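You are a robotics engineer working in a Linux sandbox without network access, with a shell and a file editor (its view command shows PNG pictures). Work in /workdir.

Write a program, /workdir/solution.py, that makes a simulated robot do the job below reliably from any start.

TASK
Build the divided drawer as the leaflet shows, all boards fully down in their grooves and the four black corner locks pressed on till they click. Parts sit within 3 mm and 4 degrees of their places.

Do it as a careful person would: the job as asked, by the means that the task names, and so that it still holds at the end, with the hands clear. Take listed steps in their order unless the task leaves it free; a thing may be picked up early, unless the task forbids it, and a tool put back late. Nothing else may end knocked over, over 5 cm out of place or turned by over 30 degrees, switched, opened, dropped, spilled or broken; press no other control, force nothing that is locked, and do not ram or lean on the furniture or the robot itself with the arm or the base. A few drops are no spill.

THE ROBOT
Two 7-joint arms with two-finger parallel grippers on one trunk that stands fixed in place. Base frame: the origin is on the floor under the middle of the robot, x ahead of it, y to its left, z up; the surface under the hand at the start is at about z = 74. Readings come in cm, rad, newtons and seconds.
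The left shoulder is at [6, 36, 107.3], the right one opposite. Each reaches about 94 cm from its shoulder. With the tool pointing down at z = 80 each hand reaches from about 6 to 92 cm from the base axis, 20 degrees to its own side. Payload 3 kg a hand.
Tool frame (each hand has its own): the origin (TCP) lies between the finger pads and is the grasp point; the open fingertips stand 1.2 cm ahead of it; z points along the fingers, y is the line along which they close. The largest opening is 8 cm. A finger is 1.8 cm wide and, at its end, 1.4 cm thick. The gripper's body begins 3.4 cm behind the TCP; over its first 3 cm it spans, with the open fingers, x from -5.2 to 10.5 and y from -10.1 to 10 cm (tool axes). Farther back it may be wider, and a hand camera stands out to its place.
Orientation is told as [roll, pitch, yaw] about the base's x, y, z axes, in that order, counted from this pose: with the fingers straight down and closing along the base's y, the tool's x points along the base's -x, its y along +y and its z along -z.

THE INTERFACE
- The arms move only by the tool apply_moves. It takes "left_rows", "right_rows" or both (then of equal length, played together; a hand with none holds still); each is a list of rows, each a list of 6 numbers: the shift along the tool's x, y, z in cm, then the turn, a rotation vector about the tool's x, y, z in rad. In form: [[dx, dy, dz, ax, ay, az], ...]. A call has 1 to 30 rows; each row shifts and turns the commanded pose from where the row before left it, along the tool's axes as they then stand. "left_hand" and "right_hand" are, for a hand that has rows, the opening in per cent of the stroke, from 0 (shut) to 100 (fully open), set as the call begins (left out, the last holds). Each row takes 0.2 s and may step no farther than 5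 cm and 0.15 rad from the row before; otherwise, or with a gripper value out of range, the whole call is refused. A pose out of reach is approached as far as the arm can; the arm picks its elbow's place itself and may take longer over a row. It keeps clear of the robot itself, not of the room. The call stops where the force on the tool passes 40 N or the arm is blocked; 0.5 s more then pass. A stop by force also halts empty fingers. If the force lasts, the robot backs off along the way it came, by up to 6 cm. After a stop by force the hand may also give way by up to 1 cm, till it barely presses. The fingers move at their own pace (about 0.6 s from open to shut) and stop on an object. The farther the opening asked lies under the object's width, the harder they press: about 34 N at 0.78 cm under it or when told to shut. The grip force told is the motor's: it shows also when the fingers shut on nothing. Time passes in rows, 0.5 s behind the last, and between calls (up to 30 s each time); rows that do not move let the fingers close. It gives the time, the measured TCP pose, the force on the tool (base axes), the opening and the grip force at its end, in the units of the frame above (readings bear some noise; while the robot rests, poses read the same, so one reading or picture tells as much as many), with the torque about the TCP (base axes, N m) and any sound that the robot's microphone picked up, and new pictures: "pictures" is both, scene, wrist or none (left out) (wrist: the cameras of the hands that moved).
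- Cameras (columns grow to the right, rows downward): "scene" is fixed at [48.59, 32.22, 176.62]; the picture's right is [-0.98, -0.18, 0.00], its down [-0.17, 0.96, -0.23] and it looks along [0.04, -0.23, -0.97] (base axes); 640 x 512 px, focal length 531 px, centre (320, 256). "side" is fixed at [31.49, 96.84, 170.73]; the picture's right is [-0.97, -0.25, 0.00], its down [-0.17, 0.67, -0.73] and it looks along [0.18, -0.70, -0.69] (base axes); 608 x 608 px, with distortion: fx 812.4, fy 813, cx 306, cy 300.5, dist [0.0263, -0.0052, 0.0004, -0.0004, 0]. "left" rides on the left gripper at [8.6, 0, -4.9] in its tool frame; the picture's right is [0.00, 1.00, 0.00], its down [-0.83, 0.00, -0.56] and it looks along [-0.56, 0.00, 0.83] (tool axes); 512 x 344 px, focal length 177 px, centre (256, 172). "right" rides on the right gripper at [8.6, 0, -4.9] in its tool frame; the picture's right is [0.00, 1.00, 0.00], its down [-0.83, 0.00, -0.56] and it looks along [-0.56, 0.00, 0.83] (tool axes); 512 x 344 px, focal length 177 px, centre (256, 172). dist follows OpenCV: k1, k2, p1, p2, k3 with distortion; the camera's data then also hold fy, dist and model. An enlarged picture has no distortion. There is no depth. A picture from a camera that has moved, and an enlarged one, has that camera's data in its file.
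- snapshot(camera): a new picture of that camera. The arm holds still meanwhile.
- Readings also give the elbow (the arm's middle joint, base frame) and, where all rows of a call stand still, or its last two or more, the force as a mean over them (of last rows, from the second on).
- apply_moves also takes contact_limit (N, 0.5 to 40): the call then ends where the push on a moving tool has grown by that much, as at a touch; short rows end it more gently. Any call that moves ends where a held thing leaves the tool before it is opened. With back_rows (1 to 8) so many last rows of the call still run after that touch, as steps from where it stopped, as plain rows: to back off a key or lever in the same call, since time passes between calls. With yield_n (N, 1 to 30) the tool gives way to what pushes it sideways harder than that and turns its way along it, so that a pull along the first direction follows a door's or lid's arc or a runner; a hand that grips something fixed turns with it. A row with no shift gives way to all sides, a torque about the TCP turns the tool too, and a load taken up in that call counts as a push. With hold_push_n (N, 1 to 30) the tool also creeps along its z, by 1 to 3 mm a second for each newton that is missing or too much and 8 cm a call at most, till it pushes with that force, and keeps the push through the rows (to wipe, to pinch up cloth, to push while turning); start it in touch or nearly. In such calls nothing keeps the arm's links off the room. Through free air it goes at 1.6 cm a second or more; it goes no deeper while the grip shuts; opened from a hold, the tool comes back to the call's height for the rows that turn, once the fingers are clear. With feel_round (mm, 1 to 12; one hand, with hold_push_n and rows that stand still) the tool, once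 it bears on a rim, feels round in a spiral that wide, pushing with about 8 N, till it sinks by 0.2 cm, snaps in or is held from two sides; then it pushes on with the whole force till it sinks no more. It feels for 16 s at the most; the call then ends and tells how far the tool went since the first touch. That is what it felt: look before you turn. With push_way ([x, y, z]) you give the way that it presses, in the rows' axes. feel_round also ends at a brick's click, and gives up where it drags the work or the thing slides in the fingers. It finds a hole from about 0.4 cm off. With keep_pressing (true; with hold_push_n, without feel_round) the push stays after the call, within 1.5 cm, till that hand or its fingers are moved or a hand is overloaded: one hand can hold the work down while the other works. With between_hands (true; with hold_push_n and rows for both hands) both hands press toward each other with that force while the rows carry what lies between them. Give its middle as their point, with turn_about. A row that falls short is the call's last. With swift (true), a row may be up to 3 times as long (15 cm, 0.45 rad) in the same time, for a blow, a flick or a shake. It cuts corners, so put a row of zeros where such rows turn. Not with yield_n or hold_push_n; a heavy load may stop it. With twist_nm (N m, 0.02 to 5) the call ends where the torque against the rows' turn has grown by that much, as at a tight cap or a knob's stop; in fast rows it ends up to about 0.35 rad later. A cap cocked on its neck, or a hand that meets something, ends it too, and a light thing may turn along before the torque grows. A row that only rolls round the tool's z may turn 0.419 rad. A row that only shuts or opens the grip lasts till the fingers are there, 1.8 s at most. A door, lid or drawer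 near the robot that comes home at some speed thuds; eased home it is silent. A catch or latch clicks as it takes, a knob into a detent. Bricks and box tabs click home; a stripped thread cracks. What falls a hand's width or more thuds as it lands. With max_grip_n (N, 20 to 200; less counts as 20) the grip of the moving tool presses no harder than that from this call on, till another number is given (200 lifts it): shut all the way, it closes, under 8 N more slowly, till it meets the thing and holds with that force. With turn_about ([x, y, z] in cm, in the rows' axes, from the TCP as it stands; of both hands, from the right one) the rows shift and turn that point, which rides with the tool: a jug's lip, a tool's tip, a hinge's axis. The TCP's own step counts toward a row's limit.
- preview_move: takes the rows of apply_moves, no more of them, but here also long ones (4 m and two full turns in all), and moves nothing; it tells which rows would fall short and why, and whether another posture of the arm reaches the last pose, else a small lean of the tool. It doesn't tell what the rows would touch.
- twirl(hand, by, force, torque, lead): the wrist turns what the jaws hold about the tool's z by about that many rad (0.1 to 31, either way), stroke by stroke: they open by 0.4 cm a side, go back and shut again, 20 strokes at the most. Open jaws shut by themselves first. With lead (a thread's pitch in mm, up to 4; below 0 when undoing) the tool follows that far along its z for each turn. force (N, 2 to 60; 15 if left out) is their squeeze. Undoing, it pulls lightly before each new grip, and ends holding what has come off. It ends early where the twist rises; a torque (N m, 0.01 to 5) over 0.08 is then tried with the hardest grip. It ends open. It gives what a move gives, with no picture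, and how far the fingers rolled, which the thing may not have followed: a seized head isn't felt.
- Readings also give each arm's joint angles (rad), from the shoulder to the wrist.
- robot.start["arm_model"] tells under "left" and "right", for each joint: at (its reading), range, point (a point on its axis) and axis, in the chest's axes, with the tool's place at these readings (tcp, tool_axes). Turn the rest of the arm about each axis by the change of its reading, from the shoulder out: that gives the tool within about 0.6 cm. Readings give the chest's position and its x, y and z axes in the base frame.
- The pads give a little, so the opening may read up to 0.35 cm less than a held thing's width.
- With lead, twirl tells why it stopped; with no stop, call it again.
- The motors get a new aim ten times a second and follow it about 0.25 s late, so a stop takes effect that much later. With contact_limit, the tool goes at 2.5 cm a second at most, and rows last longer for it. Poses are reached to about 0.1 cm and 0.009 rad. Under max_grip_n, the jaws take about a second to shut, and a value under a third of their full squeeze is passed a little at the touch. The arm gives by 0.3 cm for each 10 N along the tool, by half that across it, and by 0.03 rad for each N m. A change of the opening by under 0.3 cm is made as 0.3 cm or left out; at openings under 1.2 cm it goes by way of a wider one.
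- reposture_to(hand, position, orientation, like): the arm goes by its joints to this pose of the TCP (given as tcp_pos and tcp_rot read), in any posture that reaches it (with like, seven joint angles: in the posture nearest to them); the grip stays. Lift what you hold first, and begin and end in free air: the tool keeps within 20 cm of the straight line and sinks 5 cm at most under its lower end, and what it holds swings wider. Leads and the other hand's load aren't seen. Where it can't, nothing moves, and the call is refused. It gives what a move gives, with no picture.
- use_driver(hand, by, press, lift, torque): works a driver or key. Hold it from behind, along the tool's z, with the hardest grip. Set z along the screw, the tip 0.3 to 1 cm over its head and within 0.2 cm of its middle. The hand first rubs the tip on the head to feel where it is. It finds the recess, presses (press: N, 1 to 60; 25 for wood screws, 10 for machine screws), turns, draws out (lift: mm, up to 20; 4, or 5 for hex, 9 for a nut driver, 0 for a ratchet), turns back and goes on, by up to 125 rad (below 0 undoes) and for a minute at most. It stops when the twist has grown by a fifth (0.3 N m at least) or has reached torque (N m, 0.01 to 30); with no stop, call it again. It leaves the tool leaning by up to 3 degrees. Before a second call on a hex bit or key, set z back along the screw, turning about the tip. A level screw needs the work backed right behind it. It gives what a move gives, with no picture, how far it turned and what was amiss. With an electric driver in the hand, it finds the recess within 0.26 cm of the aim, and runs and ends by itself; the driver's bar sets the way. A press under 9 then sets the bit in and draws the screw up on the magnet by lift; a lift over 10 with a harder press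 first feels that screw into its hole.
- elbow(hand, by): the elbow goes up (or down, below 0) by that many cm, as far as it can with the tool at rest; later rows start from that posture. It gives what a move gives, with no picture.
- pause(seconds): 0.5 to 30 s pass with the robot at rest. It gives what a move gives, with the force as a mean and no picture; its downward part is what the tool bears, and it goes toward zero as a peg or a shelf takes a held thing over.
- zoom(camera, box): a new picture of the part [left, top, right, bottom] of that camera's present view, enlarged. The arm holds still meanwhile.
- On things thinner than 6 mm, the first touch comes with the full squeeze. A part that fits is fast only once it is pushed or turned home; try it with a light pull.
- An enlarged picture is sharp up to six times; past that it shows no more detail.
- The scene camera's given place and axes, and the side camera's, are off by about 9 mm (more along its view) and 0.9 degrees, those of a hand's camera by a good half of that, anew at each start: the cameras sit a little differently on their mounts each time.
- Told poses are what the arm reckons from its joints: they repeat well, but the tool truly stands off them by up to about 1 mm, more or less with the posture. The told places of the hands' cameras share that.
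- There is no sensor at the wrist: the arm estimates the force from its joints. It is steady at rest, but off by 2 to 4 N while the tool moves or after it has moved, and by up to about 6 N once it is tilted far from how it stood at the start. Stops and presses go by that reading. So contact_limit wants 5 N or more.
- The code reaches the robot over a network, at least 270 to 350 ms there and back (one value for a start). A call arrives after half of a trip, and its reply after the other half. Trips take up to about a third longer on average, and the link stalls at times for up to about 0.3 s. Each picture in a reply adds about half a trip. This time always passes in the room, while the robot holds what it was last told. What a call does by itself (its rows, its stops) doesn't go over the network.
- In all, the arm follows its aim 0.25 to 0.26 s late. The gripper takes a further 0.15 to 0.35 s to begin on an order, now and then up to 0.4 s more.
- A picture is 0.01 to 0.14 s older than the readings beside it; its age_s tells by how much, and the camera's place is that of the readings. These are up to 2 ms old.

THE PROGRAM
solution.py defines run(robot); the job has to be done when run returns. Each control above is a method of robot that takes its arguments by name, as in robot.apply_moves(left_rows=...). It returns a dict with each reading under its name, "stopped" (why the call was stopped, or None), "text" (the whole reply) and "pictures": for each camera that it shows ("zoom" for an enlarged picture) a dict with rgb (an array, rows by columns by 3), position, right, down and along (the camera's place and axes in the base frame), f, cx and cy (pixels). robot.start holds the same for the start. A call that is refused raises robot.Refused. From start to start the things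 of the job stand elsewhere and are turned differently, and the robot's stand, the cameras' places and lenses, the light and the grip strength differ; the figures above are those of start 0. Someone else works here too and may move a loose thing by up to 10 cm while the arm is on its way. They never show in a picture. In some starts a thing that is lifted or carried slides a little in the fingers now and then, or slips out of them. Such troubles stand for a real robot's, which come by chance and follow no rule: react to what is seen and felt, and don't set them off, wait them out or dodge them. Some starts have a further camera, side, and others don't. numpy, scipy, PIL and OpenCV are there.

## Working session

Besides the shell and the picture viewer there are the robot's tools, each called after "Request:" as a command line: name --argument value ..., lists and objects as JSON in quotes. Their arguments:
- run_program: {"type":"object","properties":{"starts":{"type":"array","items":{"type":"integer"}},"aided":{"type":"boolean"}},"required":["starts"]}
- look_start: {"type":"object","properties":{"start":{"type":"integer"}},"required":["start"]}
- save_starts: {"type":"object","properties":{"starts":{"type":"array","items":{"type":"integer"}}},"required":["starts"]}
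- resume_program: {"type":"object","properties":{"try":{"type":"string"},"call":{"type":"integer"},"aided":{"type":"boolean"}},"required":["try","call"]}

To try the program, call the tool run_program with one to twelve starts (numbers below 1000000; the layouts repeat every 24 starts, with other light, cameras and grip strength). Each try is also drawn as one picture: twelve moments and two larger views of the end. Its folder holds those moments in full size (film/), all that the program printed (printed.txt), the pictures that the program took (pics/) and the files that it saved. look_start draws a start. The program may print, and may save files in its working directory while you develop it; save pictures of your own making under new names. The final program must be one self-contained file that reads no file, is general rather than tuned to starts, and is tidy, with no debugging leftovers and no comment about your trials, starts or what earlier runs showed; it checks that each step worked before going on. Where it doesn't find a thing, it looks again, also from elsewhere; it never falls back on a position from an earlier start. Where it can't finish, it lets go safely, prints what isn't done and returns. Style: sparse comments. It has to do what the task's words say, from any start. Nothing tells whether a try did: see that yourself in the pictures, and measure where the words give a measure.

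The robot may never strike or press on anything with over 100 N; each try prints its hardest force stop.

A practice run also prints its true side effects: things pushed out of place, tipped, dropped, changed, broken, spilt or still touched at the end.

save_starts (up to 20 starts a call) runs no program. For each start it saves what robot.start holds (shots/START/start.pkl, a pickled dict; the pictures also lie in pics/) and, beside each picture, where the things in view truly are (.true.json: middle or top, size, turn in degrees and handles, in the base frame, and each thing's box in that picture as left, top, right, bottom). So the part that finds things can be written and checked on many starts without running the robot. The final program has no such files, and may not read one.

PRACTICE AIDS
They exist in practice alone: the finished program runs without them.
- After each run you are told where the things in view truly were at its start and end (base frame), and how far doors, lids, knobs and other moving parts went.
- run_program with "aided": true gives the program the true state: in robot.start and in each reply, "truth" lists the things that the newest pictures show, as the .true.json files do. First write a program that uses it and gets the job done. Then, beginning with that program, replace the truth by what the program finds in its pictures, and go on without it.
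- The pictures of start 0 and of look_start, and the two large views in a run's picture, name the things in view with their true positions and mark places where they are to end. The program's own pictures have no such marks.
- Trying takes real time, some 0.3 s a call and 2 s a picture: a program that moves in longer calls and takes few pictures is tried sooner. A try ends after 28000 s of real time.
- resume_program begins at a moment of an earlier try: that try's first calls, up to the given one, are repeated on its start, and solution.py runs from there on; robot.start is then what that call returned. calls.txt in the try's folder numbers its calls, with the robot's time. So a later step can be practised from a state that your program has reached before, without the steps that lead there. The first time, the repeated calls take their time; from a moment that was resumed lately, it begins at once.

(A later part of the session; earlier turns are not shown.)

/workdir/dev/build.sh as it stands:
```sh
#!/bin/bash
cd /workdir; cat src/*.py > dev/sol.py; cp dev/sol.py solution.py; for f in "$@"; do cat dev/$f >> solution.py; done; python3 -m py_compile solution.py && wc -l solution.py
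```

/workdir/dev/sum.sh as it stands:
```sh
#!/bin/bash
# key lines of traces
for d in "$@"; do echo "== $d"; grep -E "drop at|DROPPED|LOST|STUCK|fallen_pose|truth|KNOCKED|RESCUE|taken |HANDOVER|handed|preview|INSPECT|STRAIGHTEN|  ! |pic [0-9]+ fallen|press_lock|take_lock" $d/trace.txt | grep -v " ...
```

Request:
run_program --starts '[128,129,130,131,132,133]' --aided true

```text
start 128: the program ran to its end; ended at 611 s after 250 calls; force stops 0; side effects: none; picture: runs/034_start128/film.png
truly, at the start (base frame, cm): drawer front middle [35.7, 29.9, 77.6], turned -136.0 degrees; drawer back middle [39.7, 25.8, 77.2], turned -136.0 degrees; long divider middle [42.2, 23.2, 76.8], turned 44.0 degrees; long divider middle [44.6, 20.8, 76.8], turned 44.0 degrees; long divider middle [70.8, -9.2, 76.8], turned 45.0 degrees; short divider middle [73.3, -11.6, 76.8], turned 45.0 degrees; short divider middle [75.8, -14.1, 76.8], turned 45.0 degrees; short divider middle [78.3, -16.5, 76.8], turned 45.0 degrees; corner lock middle [65.4, -25.8, 74.6], turned 127.0 degrees; corner lock middle [88.8, -4.9, 74.6], turned 93.0 degrees; corner lock middle [56.4, -14.9, 74.6], turned 82.0 degrees; corner lock middle [91.2, -12.1, 74.6], turned 12.0 degrees; narrow board holder middle [74.6, -12.8, 74.9], turned -45.0 degrees; wide board holder middle [40.5, 25.0, 74.9], turned -46.0 degrees; drawer base middle [59.9, 8.4, 77.4], turned -45.0 degrees; blue valve middle [96.6, -14.5, 76.7], turned -45.0 degrees
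truly, at the end (base frame, cm): drawer front middle [50.0, -1.4, 77.1], turned -45.0 degrees; drawer back middle [67.7, 16.3, 77.5], turned -45.0 degrees; long divider middle [59.3, 7.9, 77.1], turned 135.0 degrees; long divider middle [55.4, 3.9, 77.1], turned -45.0 degrees; long divider middle [63.3, 11.9, 77.1], turned 135.0 degrees; short divider middle [54.6, 12.6, 77.1], turned 45.0 degrees; short divider middle [64.0, 3.2, 77.1], turned 45.0 degrees; short divider middle [59.4, 7.9, 77.1], turned 45.0 degrees; corner lock middle [65.4, -25.8, 74.6], turned 127.0 degrees; corner lock middle [88.8, -4.9, 74.6], turned 93.0 degrees; corner lock middle [56.4, -14.9, 74.6], turned 82.0 degrees; corner lock middle [91.2, -12.1, 74.6], turned 12.0 degrees; jack table middle [30.4, 79.9, 75.0], slid to -0.0 (shut 0.0, open 30.0)
truly, parts that move: jack table slides from 0 (shut) to 300 (open) mm: -0 at the start, -0 to -0 on the way, -0 at the end; jack crank turns from 0 (shut) to 5400 (open) degrees: -0 at the start, -0 to -0 on the way, -0 at the end

start 129: the program ran to its end; ended at 188 s after 56 calls; force stops 0; side effects: wj front on the floor; picture: runs/034_start129/film.png
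truly, at the start (base frame, cm): drawer front middle [50.0, 0.0, 77.6], turned -180.0 degrees; drawer back middle [50.0, -5.6, 77.2], turned -180.0 degrees; long divider middle [50.0, -9.3, 76.8], turned 0.0 degrees; long divider middle [50.0, -12.7, 76.8], turned 0.0 degrees; long divider middle [47.2, -50.4, 76.8], turned -5.0 degrees; short divider middle [46.8, -53.9, 76.8], turned -5.0 degrees; short divider middle [46.5, -57.4, 76.8], turned -5.0 degrees; short divider middle [46.2, -60.9, 76.8], turned -5.0 degrees; corner lock middle [30.5, -57.8, 74.6], turned -129.0 degrees; corner lock middle [40.3, -66.8, 74.6], turned -87.0 degrees; corner lock middle [65.7, -47.3, 74.6], turned 14.0 degrees; corner lock middle [54.1, -67.0, 74.6], turned 105.0 degrees; narrow board holder middle [46.7, -55.6, 74.9], turned -95.0 degrees; wide board holder middle [50.0, -6.8, 74.9], turned -90.0 degrees; drawer base middle [48.3, -31.4, 77.4], turned -90.0 degrees; blue valve middle [58.0, -73.5, 76.7], turned -90.0 degrees
truly, at the end (base frame, cm): drawer front middle [32.9, 56.6, 1.8], turned -167.0 degrees; drawer back middle [50.0, -5.6, 77.2], turned -180.0 degrees; long divider middle [50.0, -9.3, 76.8], turned 0.0 degrees; long divider middle [50.0, -12.7, 76.8], turned 0.0 degrees; long divider middle [47.2, -50.4, 76.8], turned -5.0 degrees; short divider middle [46.8, -53.9, 76.8], turned -5.0 degrees; short divider middle [46.5, -57.4, 76.8], turned -5.0 degrees; short divider middle [46.2, -60.9, 76.8], turned -5.0 degrees; corner lock middle [30.5, -57.8, 74.6], turned -129.0 degrees; corner lock middle [40.3, -66.8, 74.6], turned -87.0 degrees; corner lock middle [65.7, -47.3, 74.6], turned 14.0 degrees; corner lock middle [54.1, -67.0, 74.6], turned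 105.0 degrees
truly, parts that move: jack crank turns from 0 (shut) to 5400 (open) degrees: -0 at the start, -0 to -0 on the way, -0 at the end
Not done: the front isn't to be seen. Parts not fitted: {'front': 1, 'back': 1, 'long divider': 3, 'short divider': 3, 'corner lock': 4}

start 130: the program ran to its end; ended at 655 s after 261 calls; force stops 0; side effects: none; picture: runs/034_start130/film.png
truly, at the start (base frame, cm): drawer front middle [53.9, 30.2, 77.6], turned -178.0 degrees; drawer back middle [54.1, 24.6, 77.2], turned -178.0 degrees; long divider middle [54.3, 20.9, 76.8], turned 2.0 degrees; long divider middle [54.4, 17.5, 76.8], turned 2.0 degrees; long divider middle [54.0, -24.1, 76.8], turned -2.0 degrees; short divider middle [53.9, -27.6, 76.8], turned -2.0 degrees; short divider middle [53.8, -31.1, 76.8], turned -2.0 degrees; short divider middle [53.6, -34.6, 76.8], turned -2.0 degrees; corner lock middle [41.0, -20.1, 74.6], turned -139.0 degrees; corner lock middle [37.7, -31.9, 74.6], turned -121.0 degrees; corner lock middle [73.6, -35.6, 74.6], turned 41.0 degrees; corner lock middle [67.0, -19.2, 74.6], turned -87.0 degrees; wide board holder middle [54.2, 23.4, 74.9], turned -88.0 degrees; narrow board holder middle [53.8, -29.4, 74.9], turned -92.0 degrees; drawer base middle [58.2, -1.4, 77.4], turned -90.0 degrees; blue valve middle [68.0, -43.5, 76.7], turned -90.0 degrees
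truly, at the end (base frame, cm): drawer front middle [44.4, -1.2, 77.1], turned -90.0 degrees; drawer back middle [69.3, -1.3, 77.5], turned -90.0 degrees; long divider middle [57.5, -1.2, 77.1], turned 90.0 degrees; long divider middle [51.9, -1.2, 77.1], turned -90.0 degrees; long divider middle [63.1, -1.2, 77.1], turned -90.0 degrees; short divider middle [57.5, -7.8, 77.1], turned 0.0 degrees; short divider middle [57.5, -1.2, 77.1], turned 0.0 degrees; short divider middle [57.6, 5.4, 77.1], turned 0.0 degrees; corner lock middle [41.0, -20.1, 74.6], turned -139.0 degrees; corner lock middle [37.7, -31.9, 74.6], turned -121.0 degrees; corner lock middle [73.6, -35.6, 74.6], turned 41.0 degrees; corner lock middle [67.0, -19.2, 74.6], turned -87.0 degrees
truly, parts that move: jack crank turns from 0 (shut) to 5400 (open) degrees: -0 at the start, -0 to -0 on the way, -0 at the end

start 131: the program ran to its end; ended at 657 s after 264 calls; force stops 0; side effects: none; picture: runs/034_start131/film.png
truly, at the start (base frame, cm): drawer front middle [36.6, 36.4, 77.6], turned -134.0 degrees; drawer back middle [40.7, 32.5, 77.2], turned -134.0 degrees; long divider middle [43.4, 30.0, 76.8], turned 46.0 degrees; long divider middle [45.8, 27.6, 76.8], turned 46.0 degrees; long divider middle [71.4, -0.5, 76.8], turned 49.0 degrees; short divider middle [74.0, -2.7, 76.8], turned 49.0 degrees; short divider middle [76.7, -5.0, 76.8], turned 49.0 degrees; short divider middle [79.3, -7.3, 76.8], turned 49.0 degrees; corner lock middle [64.0, -15.5, 74.6], turned -151.0 degrees; corner lock middle [87.1, 18.8, 74.6], turned -2.0 degrees; corner lock middle [84.8, -9.8, 74.6], turned -45.0 degrees; corner lock middle [71.4, -24.4, 74.6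], turned 140.0 degrees; wide board holder middle [41.6, 31.7, 74.9], turned -44.0 degrees; drawer leaflet middle [75.4, 44.0, 87.3], turned -58.0 degrees; drawer base middle [59.9, 15.5, 77.4], turned -45.0 degrees
truly, at the end (base frame, cm): drawer front middle [50.1, 5.7, 77.1], turned -45.0 degrees; drawer back middle [67.7, 23.3, 77.5], turned -45.0 degrees; long divider middle [59.3, 14.9, 77.1], turned 135.0 degrees; long divider middle [55.3, 10.9, 77.1], turned -45.0 degrees; long divider middle [63.3, 18.9, 77.1], turned 135.0 degrees; short divider middle [64.0, 10.2, 77.1], turned 45.0 degrees; short divider middle [59.3, 14.9, 77.1], turned 45.0 degrees; short divider middle [54.6, 19.6, 77.1], turned 45.0 degrees; corner lock middle [64.0, -15.5, 74.6], turned -151.0 degrees; corner lock middle [87.1, 18.8, 74.6], turned -2.0 degrees; corner lock middle [84.8, -9.8, 74.6], turned -45.0 degrees; corner lock middle [71.4, -24.4, 74.6], turned 140.0 degrees; jack crank middle [20.4, 77.0, 72.5], turned to -0.0 degrees (shut 0.0, open 5400.0); jack table middle [30.4, 87.0, 75.0], slid to -0.0 (shut 0.0, open 30.0)
truly, parts that move: jack crank turns from 0 (shut) to 5400 (open) degrees: -0 at the start, -0 to -0 on the way, -0 at the end; jack table slides from 0 (shut) to 300 (open) mm: -0 at the start, -0 to -0 on the way, -0 at the end

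start 132: the program ran to its end; ended at 929 s after 354 calls; force stops 0; side effects: none; picture: runs/034_start132/film.png
truly, at the start (base frame, cm): drawer front middle [73.2, 35.9, 77.6], turned 178.0 degrees; drawer back middle [73.0, 30.2, 77.2], turned 178.0 degrees; long divider middle [72.9, 26.5, 76.8], turned -2.0 degrees; long divider middle [72.8, 23.1, 76.8], turned -2.0 degrees; long divider middle [69.3, -18.5, 76.8], turned 6.0 degrees; short divider middle [69.7, -22.0, 76.8], turned 6.0 degrees; short divider middle [70.1, -25.5, 76.8], turned 6.0 degrees; short divider middle [70.5, -29.0, 76.8], turned 6.0 degrees; corner lock middle [56.7, -4.2, 74.6], turned -129.0 degrees; corner lock middle [54.2, -24.6, 74.6], turned -76.0 degrees; corner lock middle [55.1, -10.5, 74.6], turned -130.0 degrees; corner lock middle [87.6, -28.9, 74.6], turned 125.0 degrees; narrow board holder middle [69.9, -23.8, 74.9], turned -84.0 degrees; wide board holder middle [73.0, 29.0, 74.9], turned -92.0 degrees; blue valve middle [83.0, -38.5, 76.7], turned -90.0 degrees; blue valve middle [83.0, -44.5, 76.7], turned -90.0 degrees
truly, at the end (base frame, cm): drawer front middle [59.2, 3.3, 77.1], turned -90.0 degrees; drawer back middle [84.0, 3.4, 77.5], turned -90.0 degrees; long divider middle [72.2, 3.3, 77.1], turned -90.0 degrees; long divider middle [66.6, 3.3, 77.1], turned -90.0 degrees; long divider middle [77.8, 3.4, 77.1], turned -90.0 degrees; short divider middle [72.2, -3.3, 77.1], turned 0.0 degrees; short divider middle [72.2, 3.4, 77.1], turned -180.0 degrees; short divider middle [72.2, 10.0, 77.1], turned 0.0 degrees; corner lock middle [54.9, -4.2, 74.6], turned -127.0 degrees; corner lock middle [54.2, -24.6, 74.6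], turned -76.0 degrees; corner lock middle [54.9, -10.5, 74.6], turned -129.0 degrees; corner lock middle [87.6, -28.9, 74.6], turned 125.0 degrees

start 133: the program ran to its end; ended at 602 s after 225 calls; force stops 0; side effects: none; picture: runs/034_start133/film.png
truly, at the start (base frame, cm): drawer front middle [57.5, 35.2, 77.6], turned -180.0 degrees; drawer back middle [57.5, 29.5, 77.2], turned -180.0 degrees; long divider middle [57.5, 25.8, 76.8], turned 0.0 degrees; long divider middle [57.5, 22.4, 76.8], turned 0.0 degrees; long divider middle [53.3, -16.2, 76.8], turned 0.0 degrees; short divider middle [53.3, -19.7, 76.8], turned 0.0 degrees; short divider middle [53.2, -23.2, 76.8], turned 0.0 degrees; short divider middle [53.2, -26.7, 76.8], turned 0.0 degrees; corner lock middle [37.6, -33.0, 74.6], turned -18.0 degrees; corner lock middle [34.2, -26.1, 74.6], turned 70.0 degrees; corner lock middle [73.3, -26.9, 74.6], turned -110.0 degrees; corner lock middle [66.8, -30.4, 74.6], turned 158.0 degrees; narrow board holder middle [53.3, -21.4, 74.9], turned -90.0 degrees; wide board holder middle [57.5, 28.3, 74.9], turned -90.0 degrees; blue valve middle [63.0, -38.5, 76.7], turned -90.0 degrees; drawer base middle [53.3, 3.6, 77.4], turned -90.0 degrees
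truly, at the end (base frame, cm): drawer front middle [39.4, 3.6, 77.1], turned -90.0 degrees; drawer back middle [64.3, 3.7, 77.5], turned -90.0 degrees; long divider middle [52.5, 3.6, 77.1], turned 90.0 degrees; long divider middle [46.9, 3.6, 77.1], turned -90.0 degrees; long divider middle [58.1, 3.6, 77.1], turned -90.0 degrees; short divider middle [52.5, 10.3, 77.1], turned 0.0 degrees; short divider middle [52.4, -3.0, 77.1], turned 0.0 degrees; short divider middle [52.5, 3.6, 77.1], turned 0.0 degrees; corner lock middle [37.6, -33.0, 74.6], turned -18.0 degrees; corner lock middle [34.2, -26.1, 74.6], turned 70.0 degrees; corner lock middle [73.3, -26.9, 74.6], turned -110.0 degrees; corner lock middle [66.8, -30.4, 74.6], turned 158.0 degrees
truly, parts that move: jack crank turns from 0 (shut) to 5400 (open) degrees: -0 at the start, -0 to -0 on the way, -0 at the end
```

```bash
cd /workdir && dev/sum.sh runs/034_start129; echo; cut -c1-200 runs/034_start129/trace.txt | tail -70
```

```text
== runs/034_start129
24 ! apply_moves None ['heard: thud, thud'] {'right_wrist_force': [0.4, -0.2, -1.1]}
25 DROPPED front (48.63,-3.21,82.61,6.19) run build
34 fallen_pose 4 score -0.5 [55.9 6.6 77.4] yaw 0 tilt 4 pitch -1 last [48.6 -3.2 82.6]
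34 truth drawer front [32.9, 56.6, 1.8] yaw -167.0 tilt 90 ERR 93.54
34 pic 4 fallen
53 fallen_pose 8 score -5.3 [62.2 8. 75.9] yaw 0 tilt 92 pitch 0 last [48.6 -3.2 82.6]
53 truth drawer front [32.9, 56.6, 1.8] yaw -167.0 tilt 90 ERR 93.34
53 pic 6 fallen
56 fallen_pose 9 score 2.1 [ 27.3 -12.5 76.8] yaw 90 tilt 156 pitch 0 last [48.6 -3.2 82.6]
56 truth drawer front [32.9, 56.6, 1.8] yaw -167.0 tilt 90 ERR 102.14
56 pic 7 fallen

[5 4] find drawer (47.64,-30.48,74.00,-1.32)
[5 5] leaflets ['(81.21,-31.25,74.00,-8.54)']
[5 5] pic 0 survey
[15 11] ready right 4 0.71 [-0.461  0.666 -0.782  0.006  0.006 -0.003] (47.45,-31.36,73.99,-0.03)
[15 11] pic 1 cal
[15 15] find holder (49.94,-6.75,74.00,-0.02)
[15 19] find holder (46.59,-55.60,74.00,-5.52)
[15 28] leaflets ['(80.99,-31.51,73.91,-7.27)']
[15 28] pic 2 survey
[15 28] PLAN front right holder slot [0.   5.85] hold [3.3 0.  4.7] tilt 0.33 camx -1 slack 15.7 5.3 cost 1.9
[17 29] track holder True [-0.036 -0.028 -0.004  0.001  0.     0.   ] 1.08
[17 29] pic 3 track
[18 29] align 0.35 5/2,2 slack 16.1
[19 29] guarded -3.02 went [ 0.05 -0.04 -2.98] z 79.26 F [ 1.11 -0.37 -0.75] gap 3.1 
[20 29] guarded 0 went [ 0.   -0.01  0.02] z 79.28 F [ 1.47  0.   -0.39] gap 1.81 
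[20 29] grip [1.592 0.    5.568] gap 1.81
[24 29]   ! apply_moves None ['heard: thud, thud'] {'right_wrist_force': [0.4, -0.2, -1.1]}
[25 29] guarded 0 went [ 0.    0.01 -0.01] z 90.36 F [ 0.36 -0.15 -1.1 ] gap 0.0 
[25 29] drop at 3 of 17
[25 29] DROPPED front (48.63,-3.21,82.61,6.19) run build
[34 37] fallen_pose 4 score -0.5 [55.9  6.6 77.4] yaw 0 tilt 4 pitch -1 last [48.6 -3.2 82.6]
[34 37]    truth drawer front [32.9, 56.6, 1.8] yaw -167.0 tilt 90 ERR 93.54
[34 37] pic 4 fallen
[45 41] ready left 4 0.7 [0.235 0.039 1.67  0.009 0.001 0.005] (47.56,-31.37,74.08,-0.01)
[45 41] pic 5 cal
[53 57] fallen_pose 8 score -5.3 [62.2  8.  75.9] yaw 0 tilt 92 pitch 0 last [48.6 -3.2 82.6]
[53 57]    truth drawer front [32.9, 56.6, 1.8] yaw -167.0 tilt 90 ERR 93.34
[53 57] pic 6 fallen
[56 73] fallen_pose 9 score 2.1 [ 27.3 -12.5  76.8] yaw 90 tilt 156 pitch 0 last [48.6 -3.2 82.6]
[56 73]    truth drawer front [32.9, 56.6, 1.8] yaw -167.0 tilt 90 ERR 102.14
[56 73] pic 7 fallen
[56 73] END
```

View /workdir/runs/034_start129/film.png

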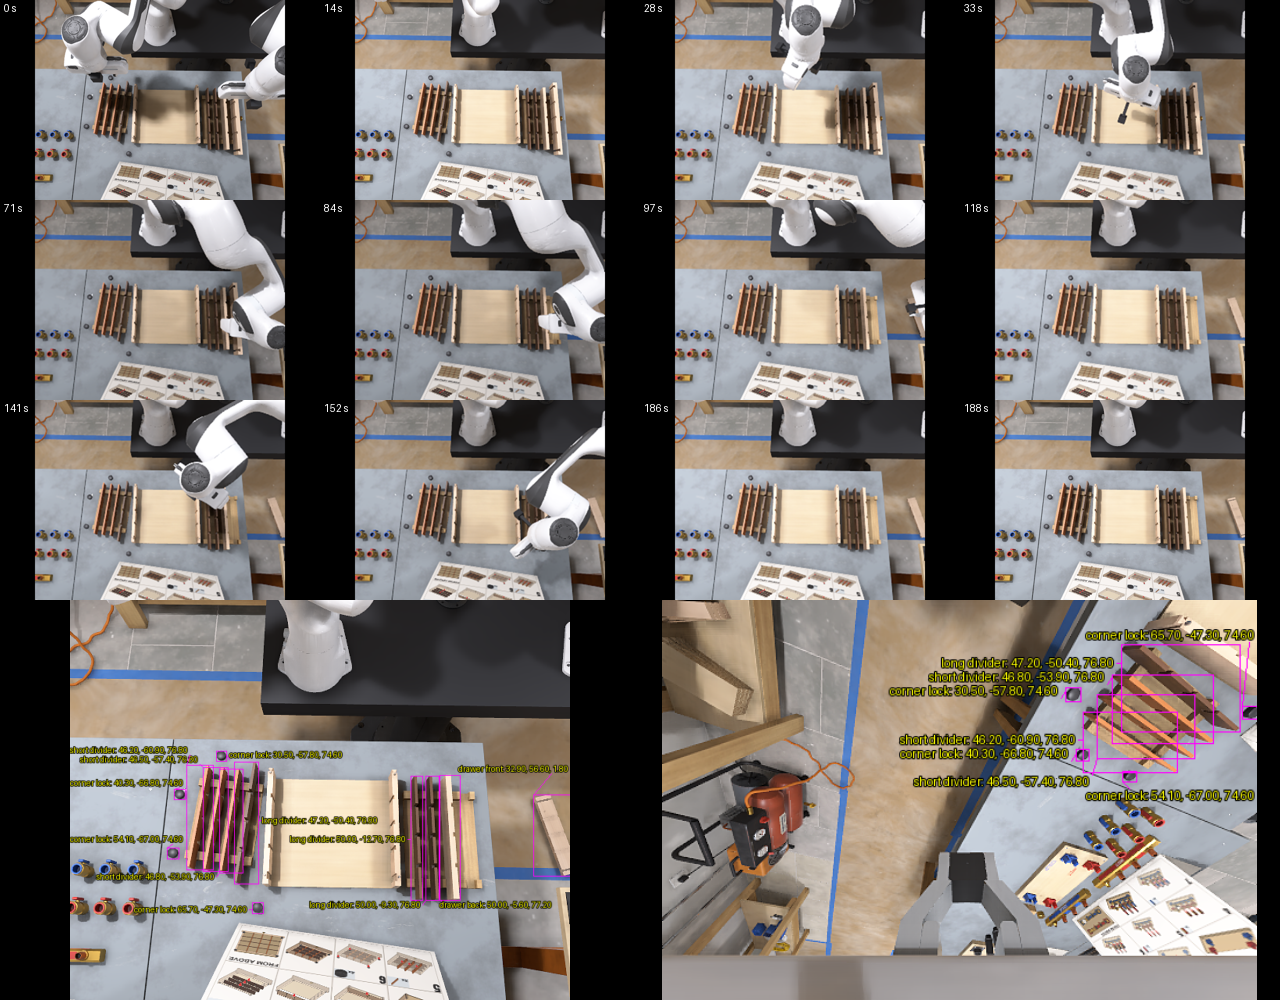

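```bash
cd /workdir && dev/build.sh && cp -r src dev/src_034 && grep -nE "^\s*(import|from) " solution.py; echo; grep -nE "open\(|truth|pickle|DEBUG|print\(|np\.load|imread|imwrite|\.save" solution.py; echo; grep -nE "#" solution.py | cut -c1-170; echo; grep -ciE "trial|earlier run|start [0-9]" solution.py
```

```text
2371 solution.py
6:import copy
7:import functools
8:import itertools
9:from collections import Counter, namedtuple
11:import cv2
12:import numpy as np
13:from scipy import ndimage
14:from scipy.spatial import cKDTree
15:from scipy.spatial.transform import Rotation

2364:        print(f"Not done: {trouble}. Parts not fitted: {dict(missing)}")
2371:            print(f"The {arm.side} hand isn't clear: {trouble}")

25:# ---------------------------------------------------------------- poses
97:# ---------------------------------------------------------------- shapes of the parts
283:# ---------------------------------------------------------------- fitting shapes to pictures
482:        for _ in range(2):  # a blurred edge is steepest at its true place in linear light only
640:# ---------------------------------------------------------------- the arms
825:# ---------------------------------------------------------------- the work place
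872:    # moving about
999:    # finding the parts
1126:# ---------------------------------------------------------------- boards
1295:    if abs(eye) > load.kind.thickness / 2:  # a face shows, so its foot may make the outline
1312:    if kind is FRONT:  # the dovetails guide it from outside only
1316:    # The low end enters first and goes to the back of its groove, which leaves all the play to the other end.
1436:# ---------------------------------------------------------------- finding a board that fell
1648:# ---------------------------------------------------------------- taking up a board that fell
1973:# ---------------------------------------------------------------- locks
2299:        if arm.T[2, 3] < goal[2, 3] + 0.45:  # the stud is in the hole
2350:# ---------------------------------------------------------------- the job

3
```

```bash
cd /workdir && grep -niE "trial|earlier run|start [0-9]" solution.py; sed -n 1,24p solution.py; sed -n 2345,2371p solution.py; md5sum solution.py
```

```text
1258:            trial = plan()
1259:            if trial is not None and trial.cost + 0.2 * abs(pull) < least:
1260:                least, chosen = trial.cost + 0.2 * abs(pull), pull
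"""Builds the divided drawer: front, back, long dividers, short dividers, corner locks.

Lengths are in cm. Poses are 4x4 matrices in the robot's base frame. The drawer's own frame lies on
the table under the middle of its inside, with x from the front to the back.
"""
import copy
import functools
import itertools
from collections import Counter, namedtuple

import cv2
import numpy as np
from scipy import ndimage
from scipy.spatial import cKDTree
from scipy.spatial.transform import Rotation

UP = np.array([0.0, 0.0, 1.0])
FLIP = np.diag([-1.0, 1.0, -1.0])


class Trouble(Exception):
    """A step could not be done."""


        if not studs:
            return
    raise Trouble("the locks don't click onto their studs")


# ---------------------------------------------------------------- the job

def run(robot):
    bench = Bench(robot)
    try:
        bench.survey()
        for kind, seat in SEATS:
            build(bench, kind, seat)
        slide_drawer(bench, 0.0)
        fit_locks(bench)
        slide_drawer(bench, 0.0)
    except (Trouble, robot.Refused) as trouble:
        missing = Counter([kind.name for kind, _ in SEATS] + [LOCK.name] * len(STUDS))
        missing -= Counter(kind.name for kind, _ in bench.drawer.parts)
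        print(f"Not done: {trouble}. Parts not fitted: {dict(missing)}")
    for arm in sorted(bench.arms, key=lambda a: a.load is None):
        try:
            if arm.load:
                put_back(bench, arm)
            bench.park(arm)
        except (Trouble, robot.Refused) as trouble:
            print(f"The {arm.side} hand isn't clear: {trouble}")
2a5b78f10054f75f758dc60830ca848a  solution.py
```

```bash
cd /workdir && sed -n 1245,1264p solution.py; grep -n "option" src/f_boards.py | head; sed -i -E 's/\btrial\b/after/g' src/f_boards.py && grep -n "\bafter\b" src/f_boards.py; dev/build.sh; md5sum solution.py
```

```text
    raise Trouble("the drawer can't be slid along")


def with_room(bench, plan, easy):
    """Plans a step; if it costs more than easy, tries whether it goes better with the drawer slid a little."""
    drawer, best = bench.drawer, plan()
    if best is not None and best.cost < easy or not drawer.parts:
        return best
    here, least, chosen = drawer.T, np.inf if best is None else best.cost - 2, None
    for pull in (0.0, 2.0, 3.0, 4.0, -2.0, -3.3, -4.2):
        shift = -pull - apply(inv(drawer.home), here[:3, 3])[0]
        drawer.T = here @ planar(shift, 0)
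        if abs(shift) > 1 and clearance(apply(drawer.T, drawer.shape.skin()), bench.things(drawer)) > 0.1:
            trial = plan()
            if trial is not None and trial.cost + 0.2 * abs(pull) < least:
                least, chosen = trial.cost + 0.2 * abs(pull), pull
    drawer.T = here
    if chosen is None:
        return best
    slide_drawer(bench, chosen)
133:            after = plan()
134:            if after is not None and after.cost + 0.2 * abs(pull) < least:
135:                least, chosen = after.cost + 0.2 * abs(pull), pull
2371 solution.py
a7f75ae63336aafd1ac25351d3d4837c  solution.py
```

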